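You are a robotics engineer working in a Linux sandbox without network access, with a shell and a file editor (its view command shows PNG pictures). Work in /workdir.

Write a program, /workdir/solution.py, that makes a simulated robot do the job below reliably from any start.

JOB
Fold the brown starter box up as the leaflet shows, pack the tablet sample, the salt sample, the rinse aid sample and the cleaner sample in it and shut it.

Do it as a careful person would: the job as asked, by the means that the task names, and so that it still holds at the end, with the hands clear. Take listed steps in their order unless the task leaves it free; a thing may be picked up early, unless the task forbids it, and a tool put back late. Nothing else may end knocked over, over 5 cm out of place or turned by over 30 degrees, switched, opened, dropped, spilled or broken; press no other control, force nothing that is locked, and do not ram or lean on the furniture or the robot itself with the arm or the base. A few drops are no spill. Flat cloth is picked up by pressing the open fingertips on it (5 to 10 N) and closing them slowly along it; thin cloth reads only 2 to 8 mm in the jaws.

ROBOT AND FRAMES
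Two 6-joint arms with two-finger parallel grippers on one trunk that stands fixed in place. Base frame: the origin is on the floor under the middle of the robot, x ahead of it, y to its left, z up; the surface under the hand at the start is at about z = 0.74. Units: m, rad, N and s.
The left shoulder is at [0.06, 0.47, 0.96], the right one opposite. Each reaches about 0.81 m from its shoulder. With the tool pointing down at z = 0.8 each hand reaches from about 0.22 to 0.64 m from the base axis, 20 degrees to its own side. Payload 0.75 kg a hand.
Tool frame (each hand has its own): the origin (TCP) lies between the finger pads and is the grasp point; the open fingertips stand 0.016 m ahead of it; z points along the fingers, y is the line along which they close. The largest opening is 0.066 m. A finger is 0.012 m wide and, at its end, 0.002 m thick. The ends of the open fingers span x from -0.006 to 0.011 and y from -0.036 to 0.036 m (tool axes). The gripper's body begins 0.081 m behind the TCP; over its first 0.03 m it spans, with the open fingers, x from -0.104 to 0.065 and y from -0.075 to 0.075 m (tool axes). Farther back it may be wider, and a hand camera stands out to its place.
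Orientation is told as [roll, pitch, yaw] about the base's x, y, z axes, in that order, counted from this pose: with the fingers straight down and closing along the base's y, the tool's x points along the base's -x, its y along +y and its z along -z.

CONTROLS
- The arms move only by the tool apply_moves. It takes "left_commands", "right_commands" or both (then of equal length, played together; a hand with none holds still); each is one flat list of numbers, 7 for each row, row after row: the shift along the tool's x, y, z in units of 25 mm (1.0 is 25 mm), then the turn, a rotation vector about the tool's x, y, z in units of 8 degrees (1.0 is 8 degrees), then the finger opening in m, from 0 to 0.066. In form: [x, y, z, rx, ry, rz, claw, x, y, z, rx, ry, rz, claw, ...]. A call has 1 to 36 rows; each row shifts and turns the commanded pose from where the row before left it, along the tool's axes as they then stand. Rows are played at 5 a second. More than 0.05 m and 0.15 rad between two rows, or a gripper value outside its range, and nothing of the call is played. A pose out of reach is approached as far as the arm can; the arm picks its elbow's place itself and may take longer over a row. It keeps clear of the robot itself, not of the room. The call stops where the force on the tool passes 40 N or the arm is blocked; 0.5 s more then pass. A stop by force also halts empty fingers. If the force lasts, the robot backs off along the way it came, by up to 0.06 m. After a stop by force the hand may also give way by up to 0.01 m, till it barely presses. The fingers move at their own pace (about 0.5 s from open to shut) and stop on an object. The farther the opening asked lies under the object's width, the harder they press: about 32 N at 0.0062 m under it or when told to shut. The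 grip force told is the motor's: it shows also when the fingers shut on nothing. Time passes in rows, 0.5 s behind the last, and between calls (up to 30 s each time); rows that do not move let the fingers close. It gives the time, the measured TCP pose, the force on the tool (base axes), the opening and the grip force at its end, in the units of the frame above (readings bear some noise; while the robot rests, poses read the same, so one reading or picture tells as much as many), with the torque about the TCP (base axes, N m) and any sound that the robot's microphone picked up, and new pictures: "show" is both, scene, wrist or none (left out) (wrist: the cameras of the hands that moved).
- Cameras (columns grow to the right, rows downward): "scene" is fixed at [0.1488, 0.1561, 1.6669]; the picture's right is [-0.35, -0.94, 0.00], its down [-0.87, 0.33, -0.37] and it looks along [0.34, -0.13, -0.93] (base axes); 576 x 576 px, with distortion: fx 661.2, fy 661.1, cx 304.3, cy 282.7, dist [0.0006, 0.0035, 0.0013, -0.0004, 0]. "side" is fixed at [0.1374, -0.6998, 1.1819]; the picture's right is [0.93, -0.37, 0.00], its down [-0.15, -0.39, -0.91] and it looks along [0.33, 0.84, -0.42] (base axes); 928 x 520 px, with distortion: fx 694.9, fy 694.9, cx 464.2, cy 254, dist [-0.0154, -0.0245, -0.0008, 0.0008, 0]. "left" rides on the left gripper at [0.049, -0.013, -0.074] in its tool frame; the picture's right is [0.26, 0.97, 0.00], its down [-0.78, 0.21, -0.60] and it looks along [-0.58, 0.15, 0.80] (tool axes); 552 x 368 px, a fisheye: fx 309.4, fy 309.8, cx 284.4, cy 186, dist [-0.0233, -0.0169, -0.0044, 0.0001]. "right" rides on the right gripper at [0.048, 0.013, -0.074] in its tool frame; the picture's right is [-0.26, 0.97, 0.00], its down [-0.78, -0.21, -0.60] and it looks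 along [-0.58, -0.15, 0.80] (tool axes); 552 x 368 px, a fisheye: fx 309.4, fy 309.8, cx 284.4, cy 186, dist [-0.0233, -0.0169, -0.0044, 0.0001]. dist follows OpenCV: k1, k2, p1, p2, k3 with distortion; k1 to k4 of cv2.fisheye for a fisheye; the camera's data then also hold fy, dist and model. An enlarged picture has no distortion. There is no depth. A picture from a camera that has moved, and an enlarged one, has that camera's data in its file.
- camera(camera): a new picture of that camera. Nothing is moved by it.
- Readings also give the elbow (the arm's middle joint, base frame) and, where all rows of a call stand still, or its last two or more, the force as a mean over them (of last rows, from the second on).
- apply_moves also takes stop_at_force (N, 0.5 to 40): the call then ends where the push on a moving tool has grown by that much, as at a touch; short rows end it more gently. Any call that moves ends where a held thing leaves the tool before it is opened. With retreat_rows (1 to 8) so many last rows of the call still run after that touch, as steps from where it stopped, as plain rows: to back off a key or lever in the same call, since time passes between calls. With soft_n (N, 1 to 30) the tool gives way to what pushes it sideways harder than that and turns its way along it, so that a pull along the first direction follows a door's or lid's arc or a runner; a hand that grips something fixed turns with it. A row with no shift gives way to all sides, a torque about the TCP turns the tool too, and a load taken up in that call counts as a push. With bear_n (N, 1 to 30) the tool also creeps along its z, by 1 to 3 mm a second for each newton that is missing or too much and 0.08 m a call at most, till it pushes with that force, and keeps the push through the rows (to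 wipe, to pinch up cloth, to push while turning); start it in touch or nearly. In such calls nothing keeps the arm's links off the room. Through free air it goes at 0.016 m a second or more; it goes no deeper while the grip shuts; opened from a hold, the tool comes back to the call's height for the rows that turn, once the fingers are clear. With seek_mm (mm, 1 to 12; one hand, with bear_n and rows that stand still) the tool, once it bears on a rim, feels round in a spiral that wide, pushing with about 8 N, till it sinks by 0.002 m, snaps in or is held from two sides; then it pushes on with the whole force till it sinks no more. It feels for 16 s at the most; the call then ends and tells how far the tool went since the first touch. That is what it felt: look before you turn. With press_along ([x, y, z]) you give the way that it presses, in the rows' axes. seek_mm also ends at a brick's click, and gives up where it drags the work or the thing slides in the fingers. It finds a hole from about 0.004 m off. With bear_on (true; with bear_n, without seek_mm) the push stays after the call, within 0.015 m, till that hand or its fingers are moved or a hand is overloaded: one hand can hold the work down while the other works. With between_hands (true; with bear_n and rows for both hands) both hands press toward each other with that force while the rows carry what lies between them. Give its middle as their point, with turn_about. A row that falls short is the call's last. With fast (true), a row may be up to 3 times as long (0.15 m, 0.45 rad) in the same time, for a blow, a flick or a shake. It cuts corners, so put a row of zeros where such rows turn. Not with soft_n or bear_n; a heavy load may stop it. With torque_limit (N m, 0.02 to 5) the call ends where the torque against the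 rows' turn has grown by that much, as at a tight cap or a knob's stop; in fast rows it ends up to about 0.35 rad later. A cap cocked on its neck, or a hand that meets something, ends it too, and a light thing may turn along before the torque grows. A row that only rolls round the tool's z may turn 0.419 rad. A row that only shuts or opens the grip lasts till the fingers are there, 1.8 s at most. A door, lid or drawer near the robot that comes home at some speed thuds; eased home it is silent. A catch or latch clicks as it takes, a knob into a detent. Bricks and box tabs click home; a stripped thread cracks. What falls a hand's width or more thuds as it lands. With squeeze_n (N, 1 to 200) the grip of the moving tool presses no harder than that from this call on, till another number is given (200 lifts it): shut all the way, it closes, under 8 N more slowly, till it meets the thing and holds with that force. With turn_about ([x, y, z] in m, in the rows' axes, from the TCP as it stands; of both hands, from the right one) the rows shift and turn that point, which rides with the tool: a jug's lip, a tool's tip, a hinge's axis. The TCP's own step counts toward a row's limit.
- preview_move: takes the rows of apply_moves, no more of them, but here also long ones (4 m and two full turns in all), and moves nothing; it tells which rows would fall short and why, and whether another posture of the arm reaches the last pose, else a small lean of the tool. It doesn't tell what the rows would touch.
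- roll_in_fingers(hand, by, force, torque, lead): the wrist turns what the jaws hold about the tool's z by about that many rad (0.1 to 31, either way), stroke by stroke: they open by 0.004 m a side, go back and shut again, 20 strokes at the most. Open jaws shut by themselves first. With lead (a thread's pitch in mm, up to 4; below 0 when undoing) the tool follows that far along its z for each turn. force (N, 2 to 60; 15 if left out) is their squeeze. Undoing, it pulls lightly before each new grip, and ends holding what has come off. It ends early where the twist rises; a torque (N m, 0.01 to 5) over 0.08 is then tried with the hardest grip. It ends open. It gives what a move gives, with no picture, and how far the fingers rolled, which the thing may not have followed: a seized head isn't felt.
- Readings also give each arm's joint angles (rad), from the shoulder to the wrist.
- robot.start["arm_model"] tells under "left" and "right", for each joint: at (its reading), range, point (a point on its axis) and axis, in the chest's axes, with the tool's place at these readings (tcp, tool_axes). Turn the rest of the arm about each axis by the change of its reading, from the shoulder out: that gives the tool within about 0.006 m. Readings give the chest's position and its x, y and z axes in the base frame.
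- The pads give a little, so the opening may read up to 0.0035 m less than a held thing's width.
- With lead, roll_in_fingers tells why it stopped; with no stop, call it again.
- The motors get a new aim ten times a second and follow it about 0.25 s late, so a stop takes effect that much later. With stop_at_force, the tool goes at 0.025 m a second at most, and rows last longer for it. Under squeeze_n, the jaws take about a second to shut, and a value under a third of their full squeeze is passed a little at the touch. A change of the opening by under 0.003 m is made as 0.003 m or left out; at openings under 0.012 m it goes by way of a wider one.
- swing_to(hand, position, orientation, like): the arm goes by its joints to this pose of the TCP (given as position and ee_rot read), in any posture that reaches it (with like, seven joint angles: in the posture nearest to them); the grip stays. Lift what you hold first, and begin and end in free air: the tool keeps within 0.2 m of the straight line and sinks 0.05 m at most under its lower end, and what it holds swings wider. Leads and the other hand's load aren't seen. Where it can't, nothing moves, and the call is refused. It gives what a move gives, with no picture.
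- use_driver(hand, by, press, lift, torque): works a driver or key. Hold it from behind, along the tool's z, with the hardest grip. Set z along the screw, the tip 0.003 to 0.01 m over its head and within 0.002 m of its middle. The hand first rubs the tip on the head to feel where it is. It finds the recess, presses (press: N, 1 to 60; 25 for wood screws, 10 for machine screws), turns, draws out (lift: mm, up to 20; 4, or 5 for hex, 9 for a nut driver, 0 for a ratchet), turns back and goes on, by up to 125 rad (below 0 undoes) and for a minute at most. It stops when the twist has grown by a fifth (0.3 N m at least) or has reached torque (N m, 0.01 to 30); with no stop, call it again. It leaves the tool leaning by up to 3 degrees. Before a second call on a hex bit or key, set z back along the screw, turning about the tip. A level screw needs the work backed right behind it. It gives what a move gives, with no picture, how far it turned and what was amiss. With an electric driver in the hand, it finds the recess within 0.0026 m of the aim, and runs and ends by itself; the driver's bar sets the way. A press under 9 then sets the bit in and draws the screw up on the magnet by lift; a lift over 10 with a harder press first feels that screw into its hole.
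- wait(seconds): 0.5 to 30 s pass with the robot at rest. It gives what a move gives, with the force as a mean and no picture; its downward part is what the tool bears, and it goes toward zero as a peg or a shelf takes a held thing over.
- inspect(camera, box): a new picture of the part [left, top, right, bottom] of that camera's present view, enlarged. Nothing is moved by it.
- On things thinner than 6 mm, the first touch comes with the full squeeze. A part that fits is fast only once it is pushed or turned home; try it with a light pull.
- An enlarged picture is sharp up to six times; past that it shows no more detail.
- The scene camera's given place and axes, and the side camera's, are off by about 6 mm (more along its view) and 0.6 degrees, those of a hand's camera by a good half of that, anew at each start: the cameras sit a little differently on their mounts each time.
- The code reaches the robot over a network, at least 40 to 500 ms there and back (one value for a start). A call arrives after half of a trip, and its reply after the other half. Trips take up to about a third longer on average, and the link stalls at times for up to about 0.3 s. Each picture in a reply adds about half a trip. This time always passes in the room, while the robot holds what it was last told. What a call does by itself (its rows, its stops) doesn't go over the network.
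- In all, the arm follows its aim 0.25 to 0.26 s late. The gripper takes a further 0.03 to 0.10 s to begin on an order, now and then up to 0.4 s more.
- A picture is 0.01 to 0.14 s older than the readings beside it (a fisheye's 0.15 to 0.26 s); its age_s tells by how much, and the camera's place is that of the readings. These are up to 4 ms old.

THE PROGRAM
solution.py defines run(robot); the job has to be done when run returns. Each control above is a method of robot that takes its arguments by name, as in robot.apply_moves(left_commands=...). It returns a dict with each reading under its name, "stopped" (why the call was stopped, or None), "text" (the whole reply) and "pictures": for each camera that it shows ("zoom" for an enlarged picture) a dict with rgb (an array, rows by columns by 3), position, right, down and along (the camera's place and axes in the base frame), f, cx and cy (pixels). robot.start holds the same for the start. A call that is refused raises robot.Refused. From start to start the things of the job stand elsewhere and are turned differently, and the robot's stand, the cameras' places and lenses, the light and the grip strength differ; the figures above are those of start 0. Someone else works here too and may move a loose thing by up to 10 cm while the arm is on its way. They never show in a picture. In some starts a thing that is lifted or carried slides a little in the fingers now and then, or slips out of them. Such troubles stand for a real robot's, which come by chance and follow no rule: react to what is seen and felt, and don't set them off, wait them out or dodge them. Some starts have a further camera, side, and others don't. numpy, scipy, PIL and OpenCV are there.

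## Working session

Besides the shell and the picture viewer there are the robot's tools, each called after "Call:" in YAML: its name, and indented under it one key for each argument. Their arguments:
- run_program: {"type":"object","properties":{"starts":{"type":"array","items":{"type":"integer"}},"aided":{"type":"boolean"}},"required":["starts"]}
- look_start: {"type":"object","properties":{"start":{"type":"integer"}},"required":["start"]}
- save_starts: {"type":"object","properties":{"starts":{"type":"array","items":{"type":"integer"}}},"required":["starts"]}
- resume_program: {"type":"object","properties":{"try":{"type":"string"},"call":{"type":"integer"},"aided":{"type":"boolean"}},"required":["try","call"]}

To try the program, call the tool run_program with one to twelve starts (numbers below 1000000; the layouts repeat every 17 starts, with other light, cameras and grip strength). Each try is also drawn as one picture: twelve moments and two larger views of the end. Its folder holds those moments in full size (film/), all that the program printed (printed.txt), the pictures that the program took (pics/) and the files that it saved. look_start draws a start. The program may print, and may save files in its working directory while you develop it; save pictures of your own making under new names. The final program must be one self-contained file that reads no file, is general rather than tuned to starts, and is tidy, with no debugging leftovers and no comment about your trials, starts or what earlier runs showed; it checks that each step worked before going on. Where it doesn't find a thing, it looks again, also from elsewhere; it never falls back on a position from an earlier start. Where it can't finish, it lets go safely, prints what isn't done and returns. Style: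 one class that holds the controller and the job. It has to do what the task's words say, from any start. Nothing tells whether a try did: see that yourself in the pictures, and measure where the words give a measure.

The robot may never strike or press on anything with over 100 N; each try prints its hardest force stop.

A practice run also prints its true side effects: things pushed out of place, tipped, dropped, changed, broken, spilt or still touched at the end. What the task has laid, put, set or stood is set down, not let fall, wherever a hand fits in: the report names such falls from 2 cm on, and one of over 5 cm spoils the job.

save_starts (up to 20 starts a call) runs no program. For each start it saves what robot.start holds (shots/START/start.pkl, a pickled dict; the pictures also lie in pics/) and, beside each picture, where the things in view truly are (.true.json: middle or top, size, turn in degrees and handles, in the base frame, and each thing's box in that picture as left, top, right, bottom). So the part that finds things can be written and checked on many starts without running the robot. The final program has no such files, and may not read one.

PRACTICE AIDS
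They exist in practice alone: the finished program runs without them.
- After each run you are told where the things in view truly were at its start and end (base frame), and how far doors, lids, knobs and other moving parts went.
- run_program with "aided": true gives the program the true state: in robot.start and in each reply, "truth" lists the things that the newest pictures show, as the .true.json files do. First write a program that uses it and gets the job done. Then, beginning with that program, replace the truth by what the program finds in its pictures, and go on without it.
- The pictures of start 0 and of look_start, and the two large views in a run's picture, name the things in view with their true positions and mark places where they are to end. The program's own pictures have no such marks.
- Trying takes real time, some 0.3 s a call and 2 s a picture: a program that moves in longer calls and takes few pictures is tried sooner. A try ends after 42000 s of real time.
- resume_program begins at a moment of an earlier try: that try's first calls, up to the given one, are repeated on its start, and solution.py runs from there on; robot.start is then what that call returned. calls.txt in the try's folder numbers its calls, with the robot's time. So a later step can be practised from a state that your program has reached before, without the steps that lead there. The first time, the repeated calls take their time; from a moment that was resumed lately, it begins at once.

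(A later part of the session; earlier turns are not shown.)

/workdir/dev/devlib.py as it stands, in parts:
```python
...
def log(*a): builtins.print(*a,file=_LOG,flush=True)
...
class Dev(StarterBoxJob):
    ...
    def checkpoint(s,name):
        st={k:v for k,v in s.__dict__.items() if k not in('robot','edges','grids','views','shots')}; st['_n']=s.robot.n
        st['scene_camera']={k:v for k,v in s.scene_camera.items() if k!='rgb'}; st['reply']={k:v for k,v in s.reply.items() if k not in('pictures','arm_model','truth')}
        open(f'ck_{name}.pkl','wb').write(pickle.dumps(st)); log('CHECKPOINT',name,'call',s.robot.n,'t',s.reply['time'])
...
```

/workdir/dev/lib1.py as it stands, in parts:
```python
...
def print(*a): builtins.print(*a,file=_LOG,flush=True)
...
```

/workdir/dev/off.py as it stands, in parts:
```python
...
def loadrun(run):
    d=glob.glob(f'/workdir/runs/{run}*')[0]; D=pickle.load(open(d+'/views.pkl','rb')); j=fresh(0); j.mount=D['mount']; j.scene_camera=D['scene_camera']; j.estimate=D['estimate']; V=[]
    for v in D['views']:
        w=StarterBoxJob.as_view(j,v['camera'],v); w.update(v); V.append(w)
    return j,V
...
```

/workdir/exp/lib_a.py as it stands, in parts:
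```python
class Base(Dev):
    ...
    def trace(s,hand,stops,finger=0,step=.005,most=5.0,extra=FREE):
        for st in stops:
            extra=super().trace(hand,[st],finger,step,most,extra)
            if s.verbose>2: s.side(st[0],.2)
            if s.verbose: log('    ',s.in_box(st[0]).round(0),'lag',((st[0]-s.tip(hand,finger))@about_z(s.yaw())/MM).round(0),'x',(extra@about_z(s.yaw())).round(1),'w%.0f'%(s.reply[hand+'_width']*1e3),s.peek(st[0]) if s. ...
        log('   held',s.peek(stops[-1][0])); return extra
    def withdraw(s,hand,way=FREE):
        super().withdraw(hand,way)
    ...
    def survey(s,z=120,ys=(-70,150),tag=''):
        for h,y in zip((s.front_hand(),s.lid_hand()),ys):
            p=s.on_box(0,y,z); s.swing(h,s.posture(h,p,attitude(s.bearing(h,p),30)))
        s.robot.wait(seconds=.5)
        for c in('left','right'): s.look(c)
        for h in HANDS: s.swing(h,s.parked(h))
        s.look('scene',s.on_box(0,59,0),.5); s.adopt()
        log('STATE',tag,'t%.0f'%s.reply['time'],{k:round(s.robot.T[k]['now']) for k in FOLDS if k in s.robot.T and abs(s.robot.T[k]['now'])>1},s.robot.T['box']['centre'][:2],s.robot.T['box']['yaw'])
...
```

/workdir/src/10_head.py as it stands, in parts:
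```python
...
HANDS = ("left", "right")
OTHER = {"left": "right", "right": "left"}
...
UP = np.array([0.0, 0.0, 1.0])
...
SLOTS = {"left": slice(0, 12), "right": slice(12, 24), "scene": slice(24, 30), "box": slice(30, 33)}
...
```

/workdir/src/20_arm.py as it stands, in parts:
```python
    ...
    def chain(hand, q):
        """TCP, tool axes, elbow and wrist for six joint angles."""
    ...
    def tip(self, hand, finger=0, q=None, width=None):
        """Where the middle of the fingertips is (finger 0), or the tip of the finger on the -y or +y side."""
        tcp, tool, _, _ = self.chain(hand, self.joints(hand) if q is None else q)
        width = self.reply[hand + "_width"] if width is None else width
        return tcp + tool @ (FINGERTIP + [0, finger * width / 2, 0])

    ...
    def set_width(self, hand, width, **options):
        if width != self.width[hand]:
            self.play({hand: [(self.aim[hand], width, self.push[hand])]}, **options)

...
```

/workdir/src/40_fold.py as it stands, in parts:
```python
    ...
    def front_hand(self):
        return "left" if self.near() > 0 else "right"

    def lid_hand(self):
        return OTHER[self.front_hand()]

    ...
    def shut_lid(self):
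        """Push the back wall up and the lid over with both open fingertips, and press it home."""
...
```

```bash
cd /workdir; cat src/40_fold.py
```

```text
    # ------------------------------------------------------------------ folding

    def near(self):
        """The sign of the box's x on the side toward the robot."""
        return 1 if np.cos(self.yaw()) < 0 else -1

    def front_hand(self):
        return "left" if self.near() > 0 else "right"

    def lid_hand(self):
        return OTHER[self.front_hand()]

    def angle(self, name):
        return self.estimate[SLOTS[name]][0] / DEG

    def crease(self, name, along):
        """A point on a panel's crease, with the level direction from the panel toward it."""
        _, pivot, axis, _, _ = PANELS[name]
        spot = np.where(np.array(axis) == 0, pivot, along)
        return self.on_box(*spot, CARD / 2), about_z(self.yaw()) @ np.array([-axis[1], axis[0], 0.0]) * -1

    def drag(self, goal, spots):
        """Slide the box to a place (x, y, yaw) with one shut fingertip of each hand."""
        start = self.estimate[SLOTS["box"]].copy()
        change = np.r_[goal[:2] - start[:2], wrap(goal[2] - start[2])]
        press, tools, poses = -UP * 3.0, {}, {hand: [(self.aim[hand], 0.0)] for hand in HANDS}

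        def at(share, spot):
            x, y, yaw = start + change * share
            return np.array([x, y, TABLE]) + about_z(yaw) @ np.array([*spot, CARD + 0.5]) * MM

        for hand, spot in spots.items():
            options = [(abs(tilt - 15) / 10 + abs(roll) / 45, 0,
                        [(at(share, spot), attitude(self.bearing(hand, at(0.5, spot)), tilt, roll), 0.0, FREE)
                         for share in (0, 1)]) for tilt in range(5, 41, 5) for roll in range(-90, 91, 45)]
            arm = self.arm_points(OTHER[hand], poses[OTHER[hand]][:1])
            _, stops, poses[hand] = self.choose(hand, options, None, arm)
            point, tools[hand], _, _ = stops[0]
            self.come_down(hand, (point + UP * 0.008, tools[hand], 0.0, FREE))
            self.settle(hand, 1.5 * MM)
            self.play({hand: self.line_track(hand, [(point + UP * 0.002, tools[hand], 0.0, FREE),
                                                    (point, tools[hand], 0.0, press)], 0.003)})
        offset = {hand: (self.tip(hand) - at(0, spot)) * [1, 1, 0] for hand, spot in spots.items()}
        count = 2 + int(max(np.linalg.norm(at(1, spot) - at(0, spot)) for spot in spots.values()) / 0.005)
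        self.play({hand: [(self.posture(hand, at(share, spot) + offset[hand], tools[hand]), 0.0, press)
                          for share in np.linspace(0, 1, count)[1:]] for hand, spot in spots.items()})
        for _ in range(3):
            miss = {hand: (at(1, spot) + offset[hand] - self.tip(hand)) * [1, 1, 0] for hand, spot in spots.items()}
            if max(np.linalg.norm(value) for value in miss.values()) < 0.003:
                break
            self.play({hand: self.line_track(hand, [(self.tip(hand, 0, self.aim[hand]) + miss[hand], tools[hand], 0.0,
                                                     press)], 0.003) for hand in spots})
        self.play({hand: self.line_track(hand, [(self.tip(hand), tools[hand], 0.0, press)], 0.004) for hand in spots})
        for hand in spots:
            self.withdraw(hand)
        self.estimate[SLOTS["box"]] = start + change

    def crack(self, hand, name, along, length, most=30, harder=0.0):
        """Break a flat panel's crease: with one fingertip pressed down inside it, squeeze the panel's edge and tip up."""
        hinge, inward = self.crease(name, along)
        inside = min(OPEN - length - 0.006, 0.017)
        options = []
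        for flip in (1, -1):
            for lean in range(-18, 19, 2):
                slant = np.arcsin(straddling(inward, 0, lean, flip)[2] @ unit([4.8, 0, 0.4])) / DEG
                if -13 < slant < 1:
                    pivot = hinge + inward * inside + UP * (CARD / 2 - 4.8 * np.sin(slant * DEG)) * MM
                    options.append((abs(slant + 5) / 8, flip,
                                    [(pivot, straddling(inward, tilt, lean, flip), OPEN - 0.005, FREE) for tilt in (0, -most)]))
        finger, stops, _ = self.choose(hand, options, self.card_points(self.carried("front") + [name]))
        pivot, level = stops[0][:2]

        def row(height, tip_up, width, press, order=None):
            tool = turn(np.cross(UP, inward) * tip_up * DEG) @ level
            return self.posture(hand, pivot + UP * height * MM, tool, finger, width), order or width, -UP * press

        self.come_down(hand, (pivot + UP * 0.01, turn(np.cross(UP, inward) * -5 * DEG) @ level, OPEN, FREE), finger)
        self.settle(hand)
        width, press = length + inside - 0.002, 9.0
        track = [row(6, -5, OPEN, 0), row(4, -5, OPEN, 0.5), row(2.7, -5, OPEN, 1.5)]
        track += [row(2.5, -5, gap, 1.5) for gap in np.linspace(OPEN, width, 4)[1:]]
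        track += [row(1, -4, width, 3), row(0, -3.5, width, 6), row(0, -3.3, width, press)]
        going = self.play({hand: track}, squeeze_n=9 + harder)
        width = self.reply[hand + "_width"]
        going = going and self.play({hand: [row(0, -3.3, width - less * MM, press, width - 0.012) for less in (1, 1.5, 2, 2)]})
        goal = press + harder + (7 if inward @ (pivot - SHOULDER[hand]) < 0 else 0)
        tipped = -3.3
        for tip_up in range(0, most + 1, 6):
            if not going:
                break
            width = self.reply[hand + "_width"]
            going = self.play({hand: [row(0, tipped + (tip_up - tipped) * share, width, press + (goal - press) * share,
                                          width - 0.01) for share in (0.25, 0.5, 0.75, 1)]})
            going &= self.reply[hand + "_width"] > width - 0.004 or self.reply[hand + "_grip_force"] > 1.5
            self.note_crack(hand, tip_up, goal)
            tipped, press = tip_up, goal
            goal = np.clip(press + (27 - np.linalg.norm(self.reply[hand + "_contact_force"])) * 0.4, 8, 20)
        if going:
            self.reply = self.robot.wait(seconds=2.5)
        if self.push[hand].any():
            self.play({hand: [row(0, tipped, width, 9, width - 0.01), row(0, tipped, min(width + 0.005, OPEN), 5),
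                              row(0, 0.8 * tipped, min(width + 0.01, OPEN), 2.5), row(1, 0.6 * tipped, OPEN, 0),
                              row(3, 0.4 * tipped, OPEN, 0), row(6, 0.2 * tipped, OPEN, 0), row(12, 0, OPEN, 0)]})
        self.set_width(hand, OPEN)
        self.withdraw(hand)
        return going

    def note_crack(self, hand, tip_up, goal):
        pass

    @staticmethod
    def swept(inward, angle):
        """Along a panel that is folded by an angle, and the way that it moves on."""
        c, s = np.cos(angle * DEG), np.sin(angle * DEG)
        return UP * s - inward * c, UP * c + inward * s

    def lifting_stops(self, hinge, inward, edge, tool, width):
        """Stops at which the flat of the outer finger takes a raised edge along till its panel is steep."""
        reach = edge - hinge
        length, first = np.linalg.norm(reach), np.arctan2(reach[2], -reach @ inward) / DEG
        down = unit(tool[:, 2] - np.cross(inward, UP) * (np.cross(inward, UP) @ tool[:, 2]))
        below = min(0.013, (edge[2] - TABLE - 0.002 - abs(tool[2] @ [0.0048, 0, 0.0004])) / -down[2])
        stops = [(edge + down * below - inward * 0.013, tool, width, FREE)]
        for angle in (first, *np.arange(first + 12, 65, 18), max(72, first + 5)):
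            outward, forward = self.swept(inward, angle)
            bite = np.interp(angle, (20, 60), (4.5, 1.0))
            stops.append((hinge + outward * length + down * below, tool, width, forward * (angle > first) * 1.5 - outward * bite))
        return stops

    def fold_over(self, hand, name, along, edge, peak, spots, dwell=8.0, width=0.03):
        """Lift a cracked panel by its edge and press it far over, for it to stand up when it has sprung back."""
        hinge, inward = self.crease(name, along)
        radius, options = np.linalg.norm(edge - hinge) - 0.012, []
        for flip in (1, -1):
            for tilt in (28, 22, 16, 10):
                for lean in range(-40, 41, 4):
                    stops = self.lifting_stops(hinge, inward, edge, straddling(inward, tilt, lean, flip), width)
                    for angle in (*np.arange(95, peak - 5, 22), peak, peak):
                        outward, forward = self.swept(inward, angle)
                        stops.append((hinge + outward * radius - forward * 0.003,
                                      straddling(inward, min(tilt, 15), lean, flip), width, forward * 0.07 / radius))
                    options.append(((28 - tilt) / 3 + abs(lean) / 12, -flip, stops))
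        finger, stops, poses = self.choose(hand, options, self.card_points(self.carried(name)))
        self.hold_down(OTHER[hand], spots, poses)
        self.come_down(hand, stops[0], finger)
        self.settle(hand)
        self.glide(hand, *stops[1], 0.003, finger)
        self.trace(hand, stops[2:], finger, 0.004)
        self.reply = self.robot.wait(seconds=dwell)
        self.withdraw(hand, UP * 0.025 - inward * 0.02)
        self.withdraw(OTHER[hand])

    def carried(self, name):
        """A panel and all that hang on it."""
        return [name] + [other for child in FOLDS if PANELS[child][0] == name for other in self.carried(child)]

    def on_panel(self, name, x, y):
        shift, axes = self.panel_frames()[name]
        return shift + axes @ [x * MM, y * MM, 0]

    def fold_ear(self, hand, name, spots, peak=135, dwell=4.0):
        """Turn an ear far round into the box. It is pushed low down, lest its side wall give way instead."""
        sign, end = (1 if name.endswith("+") else -1), (-1 if name.startswith("ear") else 1)
        shift, axes = self.panel_frames()[PANELS[name][0]]
        outward, along = about_z(self.yaw()) @ [sign, 0, 0], about_z(self.yaw()) @ [0, end, 0]

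        def stop(angle, way, flip, width, force):
            c, s = np.cos(angle * DEG), np.sin(angle * DEG)
            forward = axes @ [0, -end * s, c]
            point = shift + axes @ np.array([sign * 100, end * (68 + 44 * c), 44 * s]) * MM - forward * 0.002
            point[2] = max(point[2], TABLE + 0.011)
            y = unit(np.cross(way, np.cross(UP, forward))) * flip
            return point, np.stack([np.cross(y, way), y, way], 1), width, forward * force

        first, options = self.angle(name), []
        for out in (6, 10, 14):
            for lean in (15, 20, 25, 30, 35):
                way = unit(-UP - outward * np.tan(out * DEG) - along * np.tan(lean * DEG))
                for flip in (1, -1):
                    stops = [stop(first - 16, way, flip, 0.04, 0), stop(first, way, flip, 0.025, 0.3)]
                    stops += [stop(angle, way, flip, 0.016, 0.8) for angle in (*np.linspace(first, peak, 7)[1:], peak)]
                    finger = -1 if stops[1][1][:, 1] @ outward < 0 else 1
                    options.append((abs(out - 10) / 3 + abs(lean - 25) / 5, finger, stops))
        finger, stops, poses = self.choose(hand, options, self.card_points([name, PANELS[name][0]]))
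        self.hold_down(OTHER[hand], spots, poses)
        self.come_down(hand, stops[0], finger)
        self.trace(hand, stops[1:], finger, most=3.0)
        self.reply = self.robot.wait(seconds=dwell)
        self.glide(hand, *stops[-4][:2], width=0.02, finger=finger)
        self.withdraw(hand, -stops[-4][1][:, 2] * 0.04)
        self.withdraw(OTHER[hand])

    def roll_front(self, spots):
        """Roll the wall top and the inner wall over the ears, and squeeze the tabs into their slots.

        The back of the inner finger does the rolling. It lets the front wall lean out a little, so that the wall top
        slides over the ears and draws the sides upright."""
        hand, inward = self.front_hand(), self.crease("front", 0)[1]
        _, y, z = self.in_box(self.on_panel("inner", 0, -165.5))
        way = [(y - 20, z - 12, 28, 48, 0, 0), (-98, 74, 28, 48, 1, 0), (-78, 77, 28, 48, 1.5, 0), (-62, 78, 28, 48, 2, 0),
               (-49, 72, 28, 52, 2, -1), (-41, 62, 25, 56, 1.5, -2), (-38, 51, 20, 58, 0.5, -2.5), (-39, 43, 15, 58, 0.5, -3),
               (-39, 35, 10, 50, 0, -3), (-39, 27, 3, 39, 0, -3), (-40, 19, -5, 37, 0, -2), (-42, 13, -12, 37, 0, -1)]
        options = [(abs(lean) / 12, flip,
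                    [(self.on_box(0, y, z), straddling(inward, tilt, lean, flip), width * MM, inward * on + UP * up)
                     for y, z, tilt, width, on, up in way]) for flip in (1, -1) for lean in range(-18, 19, 6)]
        finger, stops, poses = self.choose(hand, options, self.card_points(self.carried("front")))
        self.hold_down(OTHER[hand], spots, poses)
        self.come_down(hand, stops[0], finger)
        self.play({hand: [(self.aim[hand], stops[0][2], FREE)]}, squeeze_n=200)
        self.trace(hand, stops[1:], finger)
        clicks = self.clicks
        for tilt, order in ((-12, 0.03), (-12, 0.025), (-12, 0), (-16, 0), (-20, 0), (-24, 0), (-28, 0), (-12, 0), (0, 0),
                            (-12, 0), (-20, 0), (-28, 0)):
            tool = turn(np.cross(inward, UP) * (tilt + 12) * DEG) @ stops[-1][1]
            point = self.on_box(0, -73, 47) + unit(tool[:, 2] - np.cross(inward, UP) * (np.cross(inward, UP) @ tool[:, 2])) * 0.032
            goal = self.posture(hand, point, tool, -finger, max(order, self.reply[hand + "_width"]))
            self.play({hand: [(q, order, FREE) for q in np.linspace(self.aim[hand], goal, 4)[[1, 2, 3, 3]]]})
            self.note_clamp(hand, tilt)
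            if self.clicks >= clicks + 2:
                break
        self.set_width(hand, OPEN)
        self.withdraw(hand)
        self.withdraw(OTHER[hand])
        return self.clicks >= clicks + 2

    def note_clamp(self, hand, tilt):
        pass

    # ------------------------------------------------------------------ the lid

    def hold_tray(self):
        """Take a side wall between the jaws, with the hand leaning out of the lid's way."""
        hand, options = self.front_hand(), []
        for name in ("side+", "side-"):
            hinge, inward = self.crease(name, -44)
            for flip in (1, -1):
                for lean in range(-46, 47, 4):
                    tool = straddling(inward, 0, lean, flip)
                    toward_lid = tool[:, 2] @ about_z(self.yaw())[:, 1]
                    if toward_lid > 0.4:
                        options.append((abs(toward_lid - 0.68) * 60, 0, [(hinge + UP * 0.029, tool, 0.03, FREE)]))
        _, stops, poses = self.choose(hand, options, self.card_points(["side+", "side-", "front", "top", "inner", "ear+", "ear-"]))
        point, tool, width, _ = stops[0]
        self.come_down(hand, (point + UP * 0.03, tool, width, FREE))
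        self.settle(hand)
        self.glide(hand, point)
        self.set_width(hand, 0.0, squeeze_n=200)
        self.glide(hand, point, push=-UP * 9)
        return poses

    def raise_back(self, arm, top=56):
        """Lift the lid by a wing, which turns between the pads, till the back wall's crease has given way."""
        hand, options, kept = self.lid_hand(), [], self.estimate.copy()
        for name, sign in (("wing+", 1), ("wing-", -1)):
            path = []
            for angle in np.linspace(0, top, 8):
                self.estimate[SLOTS["back"]], self.estimate[SLOTS["lid"]] = angle * DEG, 0.2 * angle * DEG
                axes = self.panel_frames()[name][1]
                path.append((self.on_panel(name, sign * 103, 170), axes[:, 0] * -sign, axes[:, 1], axes[:, 2], angle))
            for flip in (1, -1):
                for slip in (0.8, 0.9, 1.0):
                    stops = []
                    for point, root, along, normal, angle in path:
                        lean = (10 + slip * angle) * DEG
                        way = root * np.cos(lean) - along * np.sin(lean)
                        stops.append((point, np.stack([np.cross(normal * flip, way), normal * flip, way], 1), 0.0, along * 1.0))
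                    options.append((abs(slip - 0.8) * 10, 0, stops))
        self.estimate = kept
        _, stops, _ = self.choose(hand, options, None, arm)
        point, tool, _, _ = stops[0]
        self.come_down(hand, (point - tool[:, 2] * 0.03, tool, 0.04, FREE))
        self.settle(hand)
        self.glide(hand, point)
        self.set_width(hand, 0.0, squeeze_n=8)
        self.trace(hand, stops[1:], most=2.0)
        self.reply = self.robot.wait(seconds=4)
        self.trace(hand, [(point, tool, width, FREE) for point, tool, width, _ in stops[-2:-4:-1]], most=1.0)
        self.set_width(hand, 0.04)
        self.withdraw(hand, -stops[-3][1][:, 2] * 0.04)
        self.estimate[SLOTS["back"]], self.estimate[SLOTS["lid"]] = 0.45 * top * DEG, 0

    def shut_lid(self):
        """Push the back wall up and the lid over with both open fingertips, and press it home."""
        hand = self.lid_hand()
        hinge, inward = self.crease("back", 0)
        heading = np.arctan2(inward[1], inward[0]) / DEG
        corner = self.on_panel("lid", 0, 249.5)
        reach = corner - hinge
        first = np.arctan2(reach[2], -reach @ inward) / DEG
        options = []
        for roll in (0, 180):
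            for veer in range(-30, 31, 10):
                tool = attitude(heading + veer, 35, roll - veer * 0.8)
                under = corner + tool[:, 2] * min(0.036, (corner[2] - TABLE - 0.007) / -tool[2, 2])
                stops = [(under - inward * 0.035, tool, 0.05, FREE), (under - inward * 0.009, tool, 0.05, FREE)]
                for angle, deep in zip(np.linspace(first, 55, 4)[1:], (0.034, 0.032, 0.03)):
                    stops.append((hinge + self.swept(inward, angle)[0] * 0.178 + tool[:, 2] * deep - inward * 0.008, tool, 0.05, FREE))
                for angle, radius in ((70, 0.15), (85, 0.152)):
                    outward, forward = self.swept(inward, angle)
                    stops.append((hinge + outward * radius - forward * 0.004, tool, 0.05, forward * 0.5))
                for angle, back, tilt in ((100, 0, 35), (115, 0, 35), (130, 0, 30), (145, 2, 25), (155, 5, 20), (162, 7, 20),
                                          (168, 7, 20), (174, 5, 20), (180, 2, 20)):
                    outward, forward = self.swept(inward, angle)
                    stops.append((hinge + UP * 0.045 - inward * back * MM + outward * 0.111 - forward * 0.003,
                                  attitude(heading + veer, tilt, roll - veer * 0.8), 0.05, forward * 0.8))
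                options.append((abs(veer) / 15, 0, stops))
        _, stops, _ = self.choose(hand, options)
        self.come_down(hand, stops[0])
        extra = self.trace(hand, stops[1:-5], most=2.0)
        self.set_width(OTHER[hand], 0.03)
        self.withdraw(OTHER[hand], -self.chain(OTHER[hand], self.aim[OTHER[hand]])[1][:, 2] * 0.07)
        self.note_lid()
        self.trace(hand, stops[-5:], most=3.0, extra=extra)
        self.trace(hand, [(*stops[-1][:3], -UP * force) for force in (5, 10)], most=2.0)
        self.reply = self.robot.wait(seconds=4)
        self.withdraw(hand)

    def note_lid(self):
        pass
```

```bash
cd /workdir; cat dev/devlib.py exp/lib_a.py dev/mk.py dev/last.sh dev/off.py; cat exp/f9.py
```

```text
import pickle, builtins, time
np.set_printoptions(precision=2,suppress=True,linewidth=200)
_LOG=open('log.txt','w') if not globals().get('OFFLINE') else None
def log(*a): builtins.print(*a,file=_LOG,flush=True)
TN={'front wall':'front','wall top':'top','inner wall':'inner','back wall':'back','lid':'lid','lid flap':'flap'}
for _s,_m in(('right','+'),('left','-')): TN.update({_s+' side':'side'+_m,_s+' front ear':'ear'+_m,_s+' back ear':'rear'+_m,_s+' lid wing':'wing'+_m})
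class Spy:
    def __init__(s,r,n=0): s.r=r; s.n=n; s.start=r.start; s.Refused=r.Refused; s.T={}; s.fresh={}; s.note(r.start)
    def note(s,r):
        t=r.get('truth') or []
        if isinstance(t,dict): t=t['things']
        s.fresh={}
        for x in t:
            n=x['name'].replace('brown starter box ',''); s.fresh[TN.get(n,n.replace('brown starter ',''))]=x
        s.T.update(s.fresh)
    def __getattr__(s,k):
        def f(**a):
            r=getattr(s.r,k)(**a); s.n+=1
            if r.get('pictures'): s.note(r)
            if r.get('stopped'): log('   STOP call',s.n,r['stopped'][:150])
            for l in r.get('text','').split('\n'):
                if any(w in l for w in('sound','heard','click','short','microphone')): log('   TEXT call',s.n,l[:200])
            return r
        return f
KEEP=('estimate','sent','aim','heading','trim','push','width','mount','scene_camera')
class Dev(StarterBoxJob):
    def __init__(s,robot,state=None):
        s.shots=0; s.views=[]
        if state is None: super().__init__(Spy(robot))
        else:
            st=pickle.loads(state); s.__dict__.update(st); s.robot=Spy(robot,st['_n']); s.edges=s.cut_edges(); s.grids=s.panel_grids()
            s.scene_camera['rgb']=np.zeros((576,576,3),np.uint8)
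    def checkpoint(s,name):
        st={k:v for k,v in s.__dict__.items() if k not in('robot','edges','grids','views','shots')}; st['_n']=s.robot.n
        st['scene_camera']={k:v for k,v in s.scene_camera.items() if k!='rgb'}; st['reply']={k:v for k,v in s.reply.items() if k not in('pictures','arm_model','truth')}
        open(f'ck_{name}.pkl','wb').write(pickle.dumps(st)); log('CHECKPOINT',name,'call',s.robot.n,'t',s.reply['time'])
    def as_view(s,camera,picture):
        v=super().as_view(camera,picture); s.views.append(dict({k:x for k,x in v.items() if k not in('brown','light')},T=dict(s.robot.T),fresh=list(s.robot.fresh),est=s.estimate.copy(),n=s.robot.n)); return v
    def dump(s): pickle.dump(dict(views=s.views,mount=s.mount,scene_camera=s.scene_camera,estimate=s.estimate),open('views.pkl','wb'))
    def rep(s,h,f=0,tag=''):
        q=s.joints(h); p=s.in_box(s.tip(h,f)); a=s.in_box(s.tip(h,f,s.aim[h],s.width[h]))
        log('t%.0f c%d'%(s.reply['time'],s.robot.n),tag,h,'aim',a.round(1),'tip',p.round(1),'dq',np.degrees(q-s.aim[h]).round(1),'F',s.reply[h+'_contact_force'],'w',s.reply[h+'_width'])
    def truth(s,P=None,size=0.36,tag=''):
        v=s.look('scene',s.on_box(0,0,0) if P is None else P,size); t=s.robot.fresh
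        log('   TRUE',tag,{k:x['now'] for k,x in t.items() if 'now' in x and abs(x['now'])>0.5},[t['box'][k] for k in('centre','yaw','tilt')] if 'box' in t else ''); return v
    def adopt(s):
        T=s.robot.T; b=T['box']; yaw=b['yaw']*DEG
        s.estimate[SLOTS['box']]=[*b['centre'][:2],yaw]
        for k in FOLDS:
            if k in T: s.estimate[SLOTS[k]]=T[k]['now']*DEG
    def side(s,P,size):
        c=s.sidecam; d=np.array(P)-c['position']; z=d@c['along']
        u=c['cx']+c['f']*(d@c['right'])/z; v=c['cy']+c['f']*(d@c['down'])/z
        H,W=520,928; hh=size/2*c['f']/z; hw=hh*W/H
        u=np.clip(u,hw,W-hw); v=np.clip(v,hh,H-hh)
        return s.robot.inspect(camera='side',box=[int(u-hw),int(v-hh),int(u+hw),int(v+hh)])
    def overlay(s,view,matches=(),scale=1,arms=False,wire=False):
        im=cv2.resize(np.ascontiguousarray(view['rgb'][:,:,::-1]),None,fx=scale,fy=scale,interpolation=cv2.INTER_CUBIC)
        px=lambda q:(int((q[0]+.5)*scale),int((q[1]+.5)*scale))
        if arms:
            m=cv2.resize(s.hidden_by_arms(view),None,fx=scale,fy=scale)>0.5; cs,_=cv2.findContours(m.astype(np.uint8),cv2.RETR_LIST,cv2.CHAIN_APPROX_NONE); cv2.drawContours(im,cs,-1,(255,255,0),1)
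        if wire:
            for n,(sh,ax) in s.panel_frames().items():
                c=np.array(PANELS[n][3],float); c=np.vstack([np.linspace(a,b,6) for a,b in zip(c,np.roll(c,-1,0))]); P=sh+np.c_[c,c[:,0]*0]*MM@ax.T
                cv2.polylines(im,[np.array([px(q) for q in s.project(view,P)])],True,(255,255,255),1)
        for m in matches:
            if m['view'] is view:
                for q,g,f in zip(m['targets'],m['good'],m['found']): cv2.circle(im,px(q),1,(0,255,0) if g else (0,0,255) if f else (255,0,0),-1)
        return im
def devrun(robot,cls,state=None):
    d=cls(robot,state)
    if state is None and 'side' in robot.start['pictures']: d.sidecam={k:v for k,v in robot.start['pictures']['side'].items() if k!='rgb'}
    try: d.main()
    except Exception:
        import traceback; log(traceback.format_exc()); builtins.print('EXC')
    finally: d.dump()
class Base(Dev):
    clicks=0; verbose=True; only=None; cracks=False
    def note_choice(s,hand,cost,finger,stops,poses,lacks):
        t=stops[0][1]; log('  choice',hand,'cost %.0f'%cost,'lacks',lacks.round(0),'at',s.in_box(stops[0][0]).round(0),'z',(t[:,2]@about_z(s.yaw())).round(2),'q',np.degrees(poses[0][0]).round(0))
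    def peek(s,P=None,size=.2):
        s.look('scene',s.on_box(0,0,0) if P is None else P,size); f=s.robot.fresh
        return {k:round(x['now']) for k,x in f.items() if 'now' in x and abs(x['now'])>1.5 and (s.only is None or k in s.only)}
    def trace(s,hand,stops,finger=0,step=.005,most=5.0,extra=FREE):
        for st in stops:
            extra=super().trace(hand,[st],finger,step,most,extra)
            if s.verbose>2: s.side(st[0],.2)
            if s.verbose: log('    ',s.in_box(st[0]).round(0),'lag',((st[0]-s.tip(hand,finger))@about_z(s.yaw())/MM).round(0),'x',(extra@about_z(s.yaw())).round(1),'w%.0f'%(s.reply[hand+'_width']*1e3),s.peek(st[0]) if s.verbose>1 else '')
        log('   held',s.peek(stops[-1][0])); return extra
    def withdraw(s,hand,way=FREE):
        super().withdraw(hand,way)
    def park(s,hand):
        if s.in_box(s.tip(hand))[2]<140: s.peek(s.tip(hand)-UP*.09,.3); s.adopt()
        super().park(hand)
    def state(s,tag=''): log('STATE',tag,'t%.0f'%s.reply['time'],{k:round(s.angle(k)) for k in FOLDS if abs(s.angle(k))>1},s.estimate[SLOTS['box']].round(3).tolist())
    def survey(s,z=120,ys=(-70,150),tag=''):
        for h,y in zip((s.front_hand(),s.lid_hand()),ys):
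            p=s.on_box(0,y,z); s.swing(h,s.posture(h,p,attitude(s.bearing(h,p),30)))
        s.robot.wait(seconds=.5)
        for c in('left','right'): s.look(c)
        for h in HANDS: s.swing(h,s.parked(h))
        s.look('scene',s.on_box(0,59,0),.5); s.adopt()
        log('STATE',tag,'t%.0f'%s.reply['time'],{k:round(s.robot.T[k]['now']) for k in FOLDS if k in s.robot.T and abs(s.robot.T[k]['now'])>1},s.robot.T['box']['centre'][:2],s.robot.T['box']['yaw'])
    def note_crack(s,h,a,P):
        if s.cracks or not P: log('    crack',a,'P%.0f'%P,'w%.1f'%(s.reply[h+'_width']*1e3),'g%.0f'%s.reply[h+'_grip_force'],'F%.0f'%np.linalg.norm(s.reply[h+'_contact_force']),s.in_box(s.tip(h)).round(0))
    def fine(s,p):
        s.peek(p); T=s.robot.T; a,b,c=(T[k]['now'] for k in('front','top','inner'))
        return '%.1f %.1f %.1f'%(a,b,c)
    def note_clamp(s,h,t): log('    clamp',t,'w%.1f'%(s.reply[h+'_width']*1e3),'g%.0f'%s.reply[h+'_grip_force'],s.in_box(s.tip(h)).round(0),s.fine(s.tip(h)))
"""mk.py exp.py [run_dir checkpoint]: builds solution.py for a practice run"""
import sys,glob,pickle,base64,zlib
src=''.join(open(f).read() for f in sorted(glob.glob('src/[1-8]*.py')))+open('dev/devlib.py').read()+''.join(open(f).read() for f in sorted(glob.glob('exp/lib_*.py')))+open(sys.argv[1]).read()
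st='None'
if len(sys.argv)>2:
    d=glob.glob(f'runs/{sys.argv[2]}*')[0]; b=open(f'{d}/ck_{sys.argv[3]}.pkl','rb').read(); st=f'__import__("base64").b64decode({base64.b64encode(b)!r})'
    print('resume',d,'call',pickle.loads(b)['_n'])
src+=f'\ndef run(robot): devrun(robot,Exp,{st})\n'
compile(src,'s','exec'); open('solution.py','w').write(src)
#!/bin/bash
cd /workdir; d=$(ls -d runs/* | tail -1); echo $d; cut -c1-${1:-220} $d/log.txt
import glob,pickle,sys
OFFLINE=True
exec(''.join(open(f).read() for f in sorted(glob.glob('/workdir/src/[1-8]*.py')))+open('/workdir/dev/devlib.py').read())
class FakeRobot:
    Refused=Exception
    def __init__(s,start): s.start=start
def fresh(start): return Dev(FakeRobot(pickle.load(open(f'/workdir/shots/{start}/start.pkl','rb'))))
def loadrun(run):
    d=glob.glob(f'/workdir/runs/{run}*')[0]; D=pickle.load(open(d+'/views.pkl','rb')); j=fresh(0); j.mount=D['mount']; j.scene_camera=D['scene_camera']; j.estimate=D['estimate']; V=[]
    for v in D['views']:
        w=StarterBoxJob.as_view(j,v['camera'],v); w.update(v); V.append(w)
    return j,V
def grid(ims,cols,out='/workdir/view/a.png',scale=1):
    h=max(i.shape[0] for i in ims); w=max(i.shape[1] for i in ims); M=np.zeros((-(-len(ims)//cols)*h,cols*w,3),np.uint8)
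    for k,i in enumerate(ims): M[k//cols*h:k//cols*h+i.shape[0],k%cols*w:k%cols*w+i.shape[1]]=i
    cv2.imwrite(out,cv2.resize(M,None,fx=scale,fy=scale,interpolation=cv2.INTER_AREA))
class Exp(Base):
    def note_lid(s): s.checkpoint('half'); log(s.robot.T['box'])
    def main(s):
        F,B=s.front_hand(),s.lid_hand()
        s.verbose=0; s.only=('wing+','wing-','flap','lid','back')
        s.fold_over(B,'flap',0,s.on_panel('flap',0,286),182,[(abs(x)/10+abs(y-180)/15,(x,y)) for x in(-25,0,25) for y in(130,145,160,175)],12); s.state()
        poses=s.hold_tray(); s.raise_back(s.arm_points(F,poses)); s.state(); s.look('scene',s.on_box(0,59,0),.5); s.checkpoint('back')
        s.verbose=2; s.shut_lid(); s.survey(); s.checkpoint('shut')
```

View /workdir/start0/pics/000_scene.png

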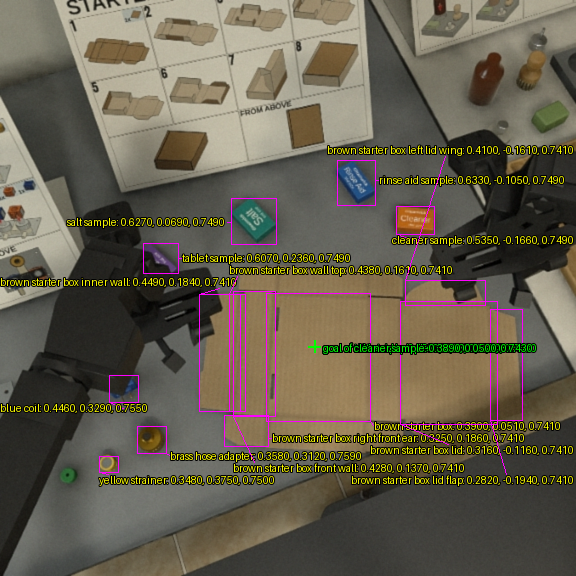

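```bash
cd /workdir; dev/last.sh 200; ls runs/049*/ runs/049*/pics | head -70; cat dev/mont.py
```

```text
runs/049_start3
  choice right cost 0 lacks [0. 0. 0. 0.] at [  0. 257.  27.] z [ 0.   -0.47 -0.88] q [ 26.  27. 115.  48.  35. -13.]
  choice left cost 6 lacks [0. 0. 0. 0.] at [ -0. 160.   7.] z [ 0.01  0.71 -0.71] q [-53.  61.  60. -53.  33.  77.]
   held {'flap': 172, 'wing-': 101, 'wing+': 97}
STATE  t1427 {'front': 89, 'top': 80, 'inner': 99, 'flap': 104, 'side+': 90, 'ear+': 90, 'rear+': 82, 'wing+': 97, 'side-': 89, 'ear-': 90, 'rear-': 78, 'wing-': 101} [0.393, 0.042, 3.142]
  choice left cost 1 lacks [0. 0. 0. 0.] at [ 92. -44.  30.] z [-0.    0.67 -0.74] q [-45.  29. 122. -96.  28. 134.]
  choice right cost 1 lacks [0. 0. 0. 0.] at [ 85. 170.  17.] z [ 0.11 -0.17 -0.98] q [ 48.  31. 106.  18.  42. -54.]
   held {'wing+': 96, 'lid': 5, 'flap': 104, 'back': 56}
   held {'wing+': 95, 'lid': 8, 'flap': 104, 'back': 38}
STATE  t1468 {'front': 89, 'top': 80, 'inner': 99, 'back': 25, 'flap': 104, 'side+': 90, 'ear+': 90, 'rear+': 82, 'wing+': 97, 'side-': 89, 'ear-': 90, 'rear-': 78, 'wing-': 101} [0.393, 0.042, 3.142]
CHECKPOINT back call 940 t 1468.4
  choice right cost 0 lacks [0. 0. 0. 0.] at [ -0. 247.  48.] z [ 0.   -0.57 -0.82] q [ 23.  26. 118.  60.  38.  63.]
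     [ -0. 221.  48.] lag [  7. -12.   2.] x [-0.2 -1.9 -0.7] w51 {'flap': 104, 'wing-': 101, 'wing+': 95}
     [ -0. 206.  76.] lag [-2.  4.  0.] x [ 0.1 -0.8  0. ] w50 {'flap': 104, 'lid': 5, 'wing+': 95, 'wing-': 101}
     [ -0. 187. 101.] lag [-2.  3.  1.] x [ 0.2 -0.1  0.7] w51 {'flap': 104, 'lid': 5, 'wing+': 95, 'wing-': 101}
     [ -0. 164. 123.] lag [-0.  1.  1.] x [0.3 0.2 1.1] w51 {'flap': 104, 'lid': 7, 'wing+': 95, 'wing-': 101}
     [ -0. 127. 141.] lag [-1.  2. -1.] x [0.3 0.4 0.8] w51 {'flap': 104, 'lid': 8, 'wing+': 95, 'wing-': 101}
     [ -0.  89. 153.] lag [-1.  1. -2.] x [0.2 0.4 0.5] w51 {'flap': 104, 'lid': 8, 'wing+': 95, 'wing-': 101}
     [ -0.  55. 156.] lag [-2.  1. -1.] x [-0.3  0.   0.1] w51 {'flap': 104, 'lid': 10, 'wing+': 95, 'wing-': 101}
     [ -0.  27. 148.] lag [ 2. -1.  0.] x [-0.1 -0.   0.1] w50 {'flap': 104, 'lid': 23, 'wing+': 95, 'wing-': 101}
     [ -0.   2. 133.] lag [ 2. -1. -1.] x [-0.  -0.2 -0.1] w50 {'flap': 104, 'lid': 38, 'wing+': 95, 'wing-': 101}
     [  0. -16. 113.] lag [ 0. -0. -0.] x [-0.  -0.2 -0.2] w50 {'flap': 104, 'lid': 52, 'wing+': 95, 'wing-': 101}
   held {'flap': 104, 'lid': 52, 'wing+': 95, 'wing-': 101}
CHECKPOINT half call 968 t 1500.3
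{'name': 'brown starter box', 'centre': [0.393, 0.071, 0.741], 'size': [0.183, 0.143, 0.003], 'yaw': 177.0, 'tilt': 0, 'foot_top_z': [0.74, 0.743]}
     [-0.  6. 96.] lag [-1.  1. -1.] x [-0.  -0.1 -0.2] w51 {'lid': 54, 'flap': 85, 'wing+': 95, 'wing-': 101, 'back': 90}
     [-0.  3. 84.] lag [-1.  1. -1.] x [-0.2 -0.3 -0.6] w50 {'lid': 62, 'flap': 85, 'wing+': 95, 'wing-': 101, 'back': 90}
     [ 0. -0. 73.] lag [-1.  1. -0.] x [-0.1  0.  -0.5] w50 {'lid': 70, 'flap': 85, 'wing+': 95, 'back': 90, 'wing-': 101}
     [ 0. -5. 61.] lag [ 2.  1. -8.] x [-0.3 -0.6 -2.2] w50 {'lid': 73, 'flap': 85, 'back': 91, 'wing+': 95, 'wing-': 101}
     [ 0. -8. 49.] lag [  6.   6. -19.] x [-0.1 -0.4 -3. ] w51 {'lid': 73, 'flap': 85, 'back': 91, 'wing+': 95, 'wing-': 101}
   held {'lid': 73, 'flap': 84, 'back': 91, 'wing+': 95, 'wing-': 101}
     [ 0. -8. 49.] lag [  6.   6. -19.] x [ 0.2 -0.1 -2. ] w51 {'lid': 74, 'flap': 84, 'back': 91, 'wing+': 95, 'wing-': 101}
     [ 0. -8. 49.] lag [ 5.  1. -1.] x [ 0.9  1.1 -1.4] w50 {'lid': 90, 'back': 89, 'wing+': 95, 'wing-': 101}
   held {'lid': 90, 'back': 88, 'flap': -6, 'wing+': 95, 'wing-': 101}
STATE  t1527 {'front': 89, 'top': 82, 'inner': 97, 'back': 52, 'lid': 56, 'flap': -9, 'side+': 90, 'ear+': 90, 'rear+': 89, 'wing+': 96, 'side-': 89, 'ear-': 90, 'rear-': 89, 'wing-': 101} [0.4, 0.091
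CHECKPOINT shut call 996 t 1526.8
runs/049_start3/:
calls.txt
ck_back.pkl
ck_half.pkl
ck_shut.pkl
film
film.png
log.txt
pics
printed.txt
solution.py
views.pkl

runs/049_start3/pics:
1014_zoom.json
1014_zoom.png
1018_zoom.json
1018_zoom.png
1022_zoom.json
1022_zoom.png
1027_zoom.json
1027_zoom.png
1029_zoom.json
1029_zoom.png
1031_zoom.json
1031_zoom.png
1033_zoom.json
1033_zoom.png
1035_zoom.json
1035_zoom.png
1037_zoom.json
1037_zoom.png
1039_zoom.json
1039_zoom.png
1041_zoom.json
1041_zoom.png
1043_zoom.json
1043_zoom.png
1045_zoom.json
1045_zoom.png
1046_zoom.json
1046_zoom.png
1049_zoom.json
1049_zoom.png
1052_zoom.json
1052_zoom.png
1054_zoom.json
1054_zoom.png
1056_zoom.json
1056_zoom.png
1058_zoom.json
1058_zoom.png
1060_zoom.json
1060_zoom.png
1061_zoom.json
1061_zoom.png
1063_zoom.json
1063_zoom.png
1065_zoom.json
1065_zoom.png
1066_zoom.json
1066_zoom.png
1069_zoom.json
1069_zoom.png
1074_left.json
1074_left.png
1075_right.json
1075_right.png
1078_zoom.json
1078_zoom.png
import sys, cv2, numpy as np
def mont(files,out,cols,scale=1.0,label=True):
    ims=[]
    for f in files:
        im=cv2.imread(f)
        if im is None: continue
        im=cv2.resize(im,None,fx=scale,fy=scale,interpolation=cv2.INTER_AREA if scale<1 else cv2.INTER_CUBIC)
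        if label: cv2.putText(im,f[-28:],(3,14),0,0.45,(0,255,255),1)
        ims.append(im)
    h=max(i.shape[0] for i in ims); w=max(i.shape[1] for i in ims)
    rows=(len(ims)+cols-1)//cols
    M=np.zeros((rows*h,cols*w,3),np.uint8)
    for k,i in enumerate(ims):
        M[k//cols*h:k//cols*h+i.shape[0],k%cols*w:k%cols*w+i.shape[1]]=i
    cv2.imwrite(out,M)
if __name__=='__main__':
    mont(sys.argv[4:],sys.argv[1],int(sys.argv[2]),float(sys.argv[3]))
```

```bash
cd /workdir; cat > dev/t.py <<'E'
exec(open('/workdir/dev/off.py').read())
j,V=loadrun('049')
for v in V:
    j.estimate=v['est']; T=v['T']
    tips={h:j.tip(h,0,v['joints'][h]+j.estimate[SLOTS[h]][:6],0.0) for h in HANDS}
    print(v['n'],v['camera'],'box' in v['fresh'],T['box']['centre'][:2],T['box']['yaw'],'front',T['front'].get('centre'),'lid',T['lid'].get('centre'),'L',(tips['left']*1000).round(0),'R',(tips['right']*1000).round(0))
print(V[-1]['T']['lid'])
E
python3 dev/t.py
```

```text
Traceback (most recent call last):
  File "/workdir/dev/t.py", line 6, in <module>
    print(v['n'],v['camera'],'box' in v['fresh'],T['box']['centre'][:2],T['box']['yaw'],'front',T['front'].get('centre'),'lid',T['lid'].get('centre'),'L',(tips['left']*1000).round(0),'R',(tips['right']*1000).round(0))
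                                                                                                ~^^^^^^^^^
KeyError: 'front'
```

```bash
cd /workdir; cat > dev/t.py <<'E'
exec(open('/workdir/dev/off.py').read())
j,V=loadrun('049')
for v in V:
    j.estimate=v['est']; T=v['T']
    tips={h:j.tip(h,0,v['joints'][h]+j.estimate[SLOTS[h]][:6],0.0) for h in HANDS}
    print(v['n'],v['camera'],'box' in v['fresh'],T['box']['centre'][:2],T['box']['yaw'],'L',(tips['left']*1000).round(0),'R',(tips['right']*1000).round(0))
print(V[-1]['T']['lid']); print(V[-1]['T'].keys())
E
python3 dev/t.py; sed -n '925,1000p' runs/049*/calls.txt | cut -c1-150 | grep -v inspect | head -60
```

```text
903 scene True [0.393, 0.042] 180.0 L [ 394. -117.  746.] R [ 393. -171.  748.]
906 scene True [0.393, 0.042] 180.0 L [ 394. -117.  746.] R [ 392. -190.  849.]
909 scene True [0.393, 0.042] 180.0 L [ 392. -116.  846.] R [ 300. -430.  952.]
932 scene True [0.393, 0.044] 179.0 L [305.  81. 774.] R [310. -63. 837.]
936 scene True [0.393, 0.044] 179.0 L [305.  81. 774.] R [309. -88. 822.]
940 scene True [0.393, 0.044] 179.0 L [305.  81. 774.] R [ 301. -430.  952.]
945 scene True [0.394, 0.046] -180.0 L [305.  82. 774.] R [ 400. -191.  786.]
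947 scene True [0.394, 0.046] -180.0 L [305.  82. 774.] R [ 391. -160.  816.]
949 scene True [0.394, 0.046] -180.0 L [305.  82. 774.] R [ 391. -142.  840.]
951 scene True [0.394, 0.046] -180.0 L [305.  82. 774.] R [ 393. -122.  862.]
953 scene True [0.394, 0.046] -180.0 L [305.  82. 774.] R [392. -83. 882.]
955 scene True [0.394, 0.046] -180.0 L [305.  82. 774.] R [392. -46. 894.]
957 scene True [0.394, 0.046] -180.0 L [305.  82. 774.] R [391. -12. 897.]
959 scene True [0.394, 0.046] -180.0 L [305.  82. 774.] R [395.  14. 888.]
961 scene True [0.394, 0.046] -180.0 L [305.  82. 774.] R [395.  38. 874.]
963 scene True [0.394, 0.046] -180.0 L [305.  82. 774.] R [393.  57. 853.]
964 scene True [0.394, 0.046] -180.0 L [305.  82. 774.] R [393.  57. 853.]
967 scene True [0.393, 0.071] 177.0 L [304. 133. 857.] R [392.  59. 853.]
970 scene True [0.394, 0.071] 177.0 L [301. 430. 951.] R [392.  66. 837.]
972 scene True [0.394, 0.071] 177.0 L [300. 430. 951.] R [392.  69. 825.]
974 scene True [0.394, 0.071] 177.0 L [300. 430. 951.] R [392.  73. 813.]
976 scene True [0.396, 0.075] 177.0 L [300. 430. 951.] R [395.  77. 809.]
978 scene True [0.4, 0.083] 176.0 L [300. 430. 951.] R [399.  85. 808.]
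979 scene True [0.4, 0.083] 176.0 L [300. 430. 951.] R [399.  85. 808.]
981 scene True [0.4, 0.083] 176.0 L [300. 430. 951.] R [399.  85. 808.]
983 scene True [0.399, 0.077] 176.0 L [299. 430. 951.] R [398.  80. 791.]
984 scene True [0.399, 0.077] 176.0 L [299. 430. 951.] R [398.  80. 791.]
987 scene True [0.398, 0.09] 178.0 L [299. 431. 951.] R [394.  78. 846.]
992 left True [0.4, 0.091] 179.0 L [400. 159. 859.] R [391. -60. 860.]
993 right True [0.4, 0.091] 179.0 L [400. 159. 859.] R [391. -60. 860.]
996 scene True [0.4, 0.091] 179.0 L [300. 430. 952.] R [ 301. -428.  952.]
{'name': 'brown starter box lid', 'centre': [0.398, 0.012, 0.84], 'moves': 'turns', 'axis': [-1.0, 0.02, 0.0], 'pivot': [0.398, -0.008, 0.777], 'now': 55.7, 'shut_open': [90.0, 0.0]}
dict_keys(['box', 'tablet sample', 'inside', 'salt sample', 'rinse aid sample', 'cleaner sample', 'green flow restrictor', 'inlet valve body', 'yellow strainer', 'orange coil', 'bamboo tray', 'steel plunger', 'brass hose adapter', 'plunger block', 'flap', 'blue coil', 'lid', 'back', 'wing-', 'wing+', 'rear+', 'rear-', 'side+', 'side-', 'inner', 'top', 'ear+', 'front', 'ear-'])
925 1447.5 s apply_moves
926 1448.9 s apply_moves
927 1450.3 s apply_moves
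928 1451.7 s apply_moves
929 1453.0 s apply_moves
930 1454.4 s apply_moves
931 1455.8 s apply_moves
933 1460.5 s wait
934 1461.9 s apply_moves
935 1463.2 s apply_moves
937 1464.3 s apply_moves
938 1466.7 s apply_moves
939 1468.4 s swing_to
941 1469.5 s apply_moves
942 1471.4 s swing_to
943 1473.2 s apply_moves
944 1475.0 s apply_moves
946 1477.1 s apply_moves
948 1479.2 s apply_moves
950 1481.3 s apply_moves
952 1483.8 s apply_moves
954 1486.1 s apply_moves
956 1488.2 s apply_moves
958 1490.1 s apply_moves
960 1492.0 s apply_moves
962 1493.9 s apply_moves
965 1495.1 s apply_moves
966 1498.1 s apply_moves
968 1500.3 s swing_to
969 1501.7 s apply_moves
971 1503.0 s apply_moves
973 1504.3 s apply_moves
975 1505.7 s apply_moves
977 1507.0 s apply_moves
980 1508.0 s apply_moves
982 1509.0 s apply_moves
985 1513.8 s wait
986 1516.0 s apply_moves
988 1518.8 s swing_to
989 1520.5 s swing_to
990 1522.2 s swing_to
991 1523.2 s wait
992 1523.3 s camera
993 1523.4 s camera
994 1525.2 s swing_to
995 1526.8 s swing_to
```

```bash
cd /workdir; python3 - <<'E'
s=open('src/40_fold.py').read()
old=s[s.index("        extra = self.trace(hand, stops[1:-5], most=2.0)"):s.index("    def note_lid(self):")]
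new='''        extra = self.trace(hand, stops[1:8], most=2.0)
        self.set_width(OTHER[hand], 0.03)
        self.withdraw(OTHER[hand], -self.chain(OTHER[hand], self.aim[OTHER[hand]])[1][:, 2] * 0.07)
        self.note_lid()
        self.trace(hand, stops[8:], most=2.0, extra=extra)
        self.trace(hand, [(*stops[-1][:3], -UP * force) for force in (3, 6, 10)], most=2.0)
        self.reply = self.robot.wait(seconds=4)
        self.withdraw(hand)

'''
open('src/40_fold.py','w').write(s.replace(old,new))
E
cat > exp/f10.py <<'E'
class Exp(Base):
    def note_lid(s): s.checkpoint('half'); log(s.robot.T['box'])
    def peek(s,P=None,size=.2):
        r=super().peek(P,size); r['y']=s.robot.T['box']['centre'][1]; return r
    def main(s):
        F,B=s.front_hand(),s.lid_hand()
        s.only=('wing+','wing-','flap','lid','back')
        s.verbose=2; s.shut_lid(); s.survey(); s.checkpoint('shut')
E
python3 dev/mk.py exp/f10.py 049 back
```

```text
resume runs/049_start3 call 940
```

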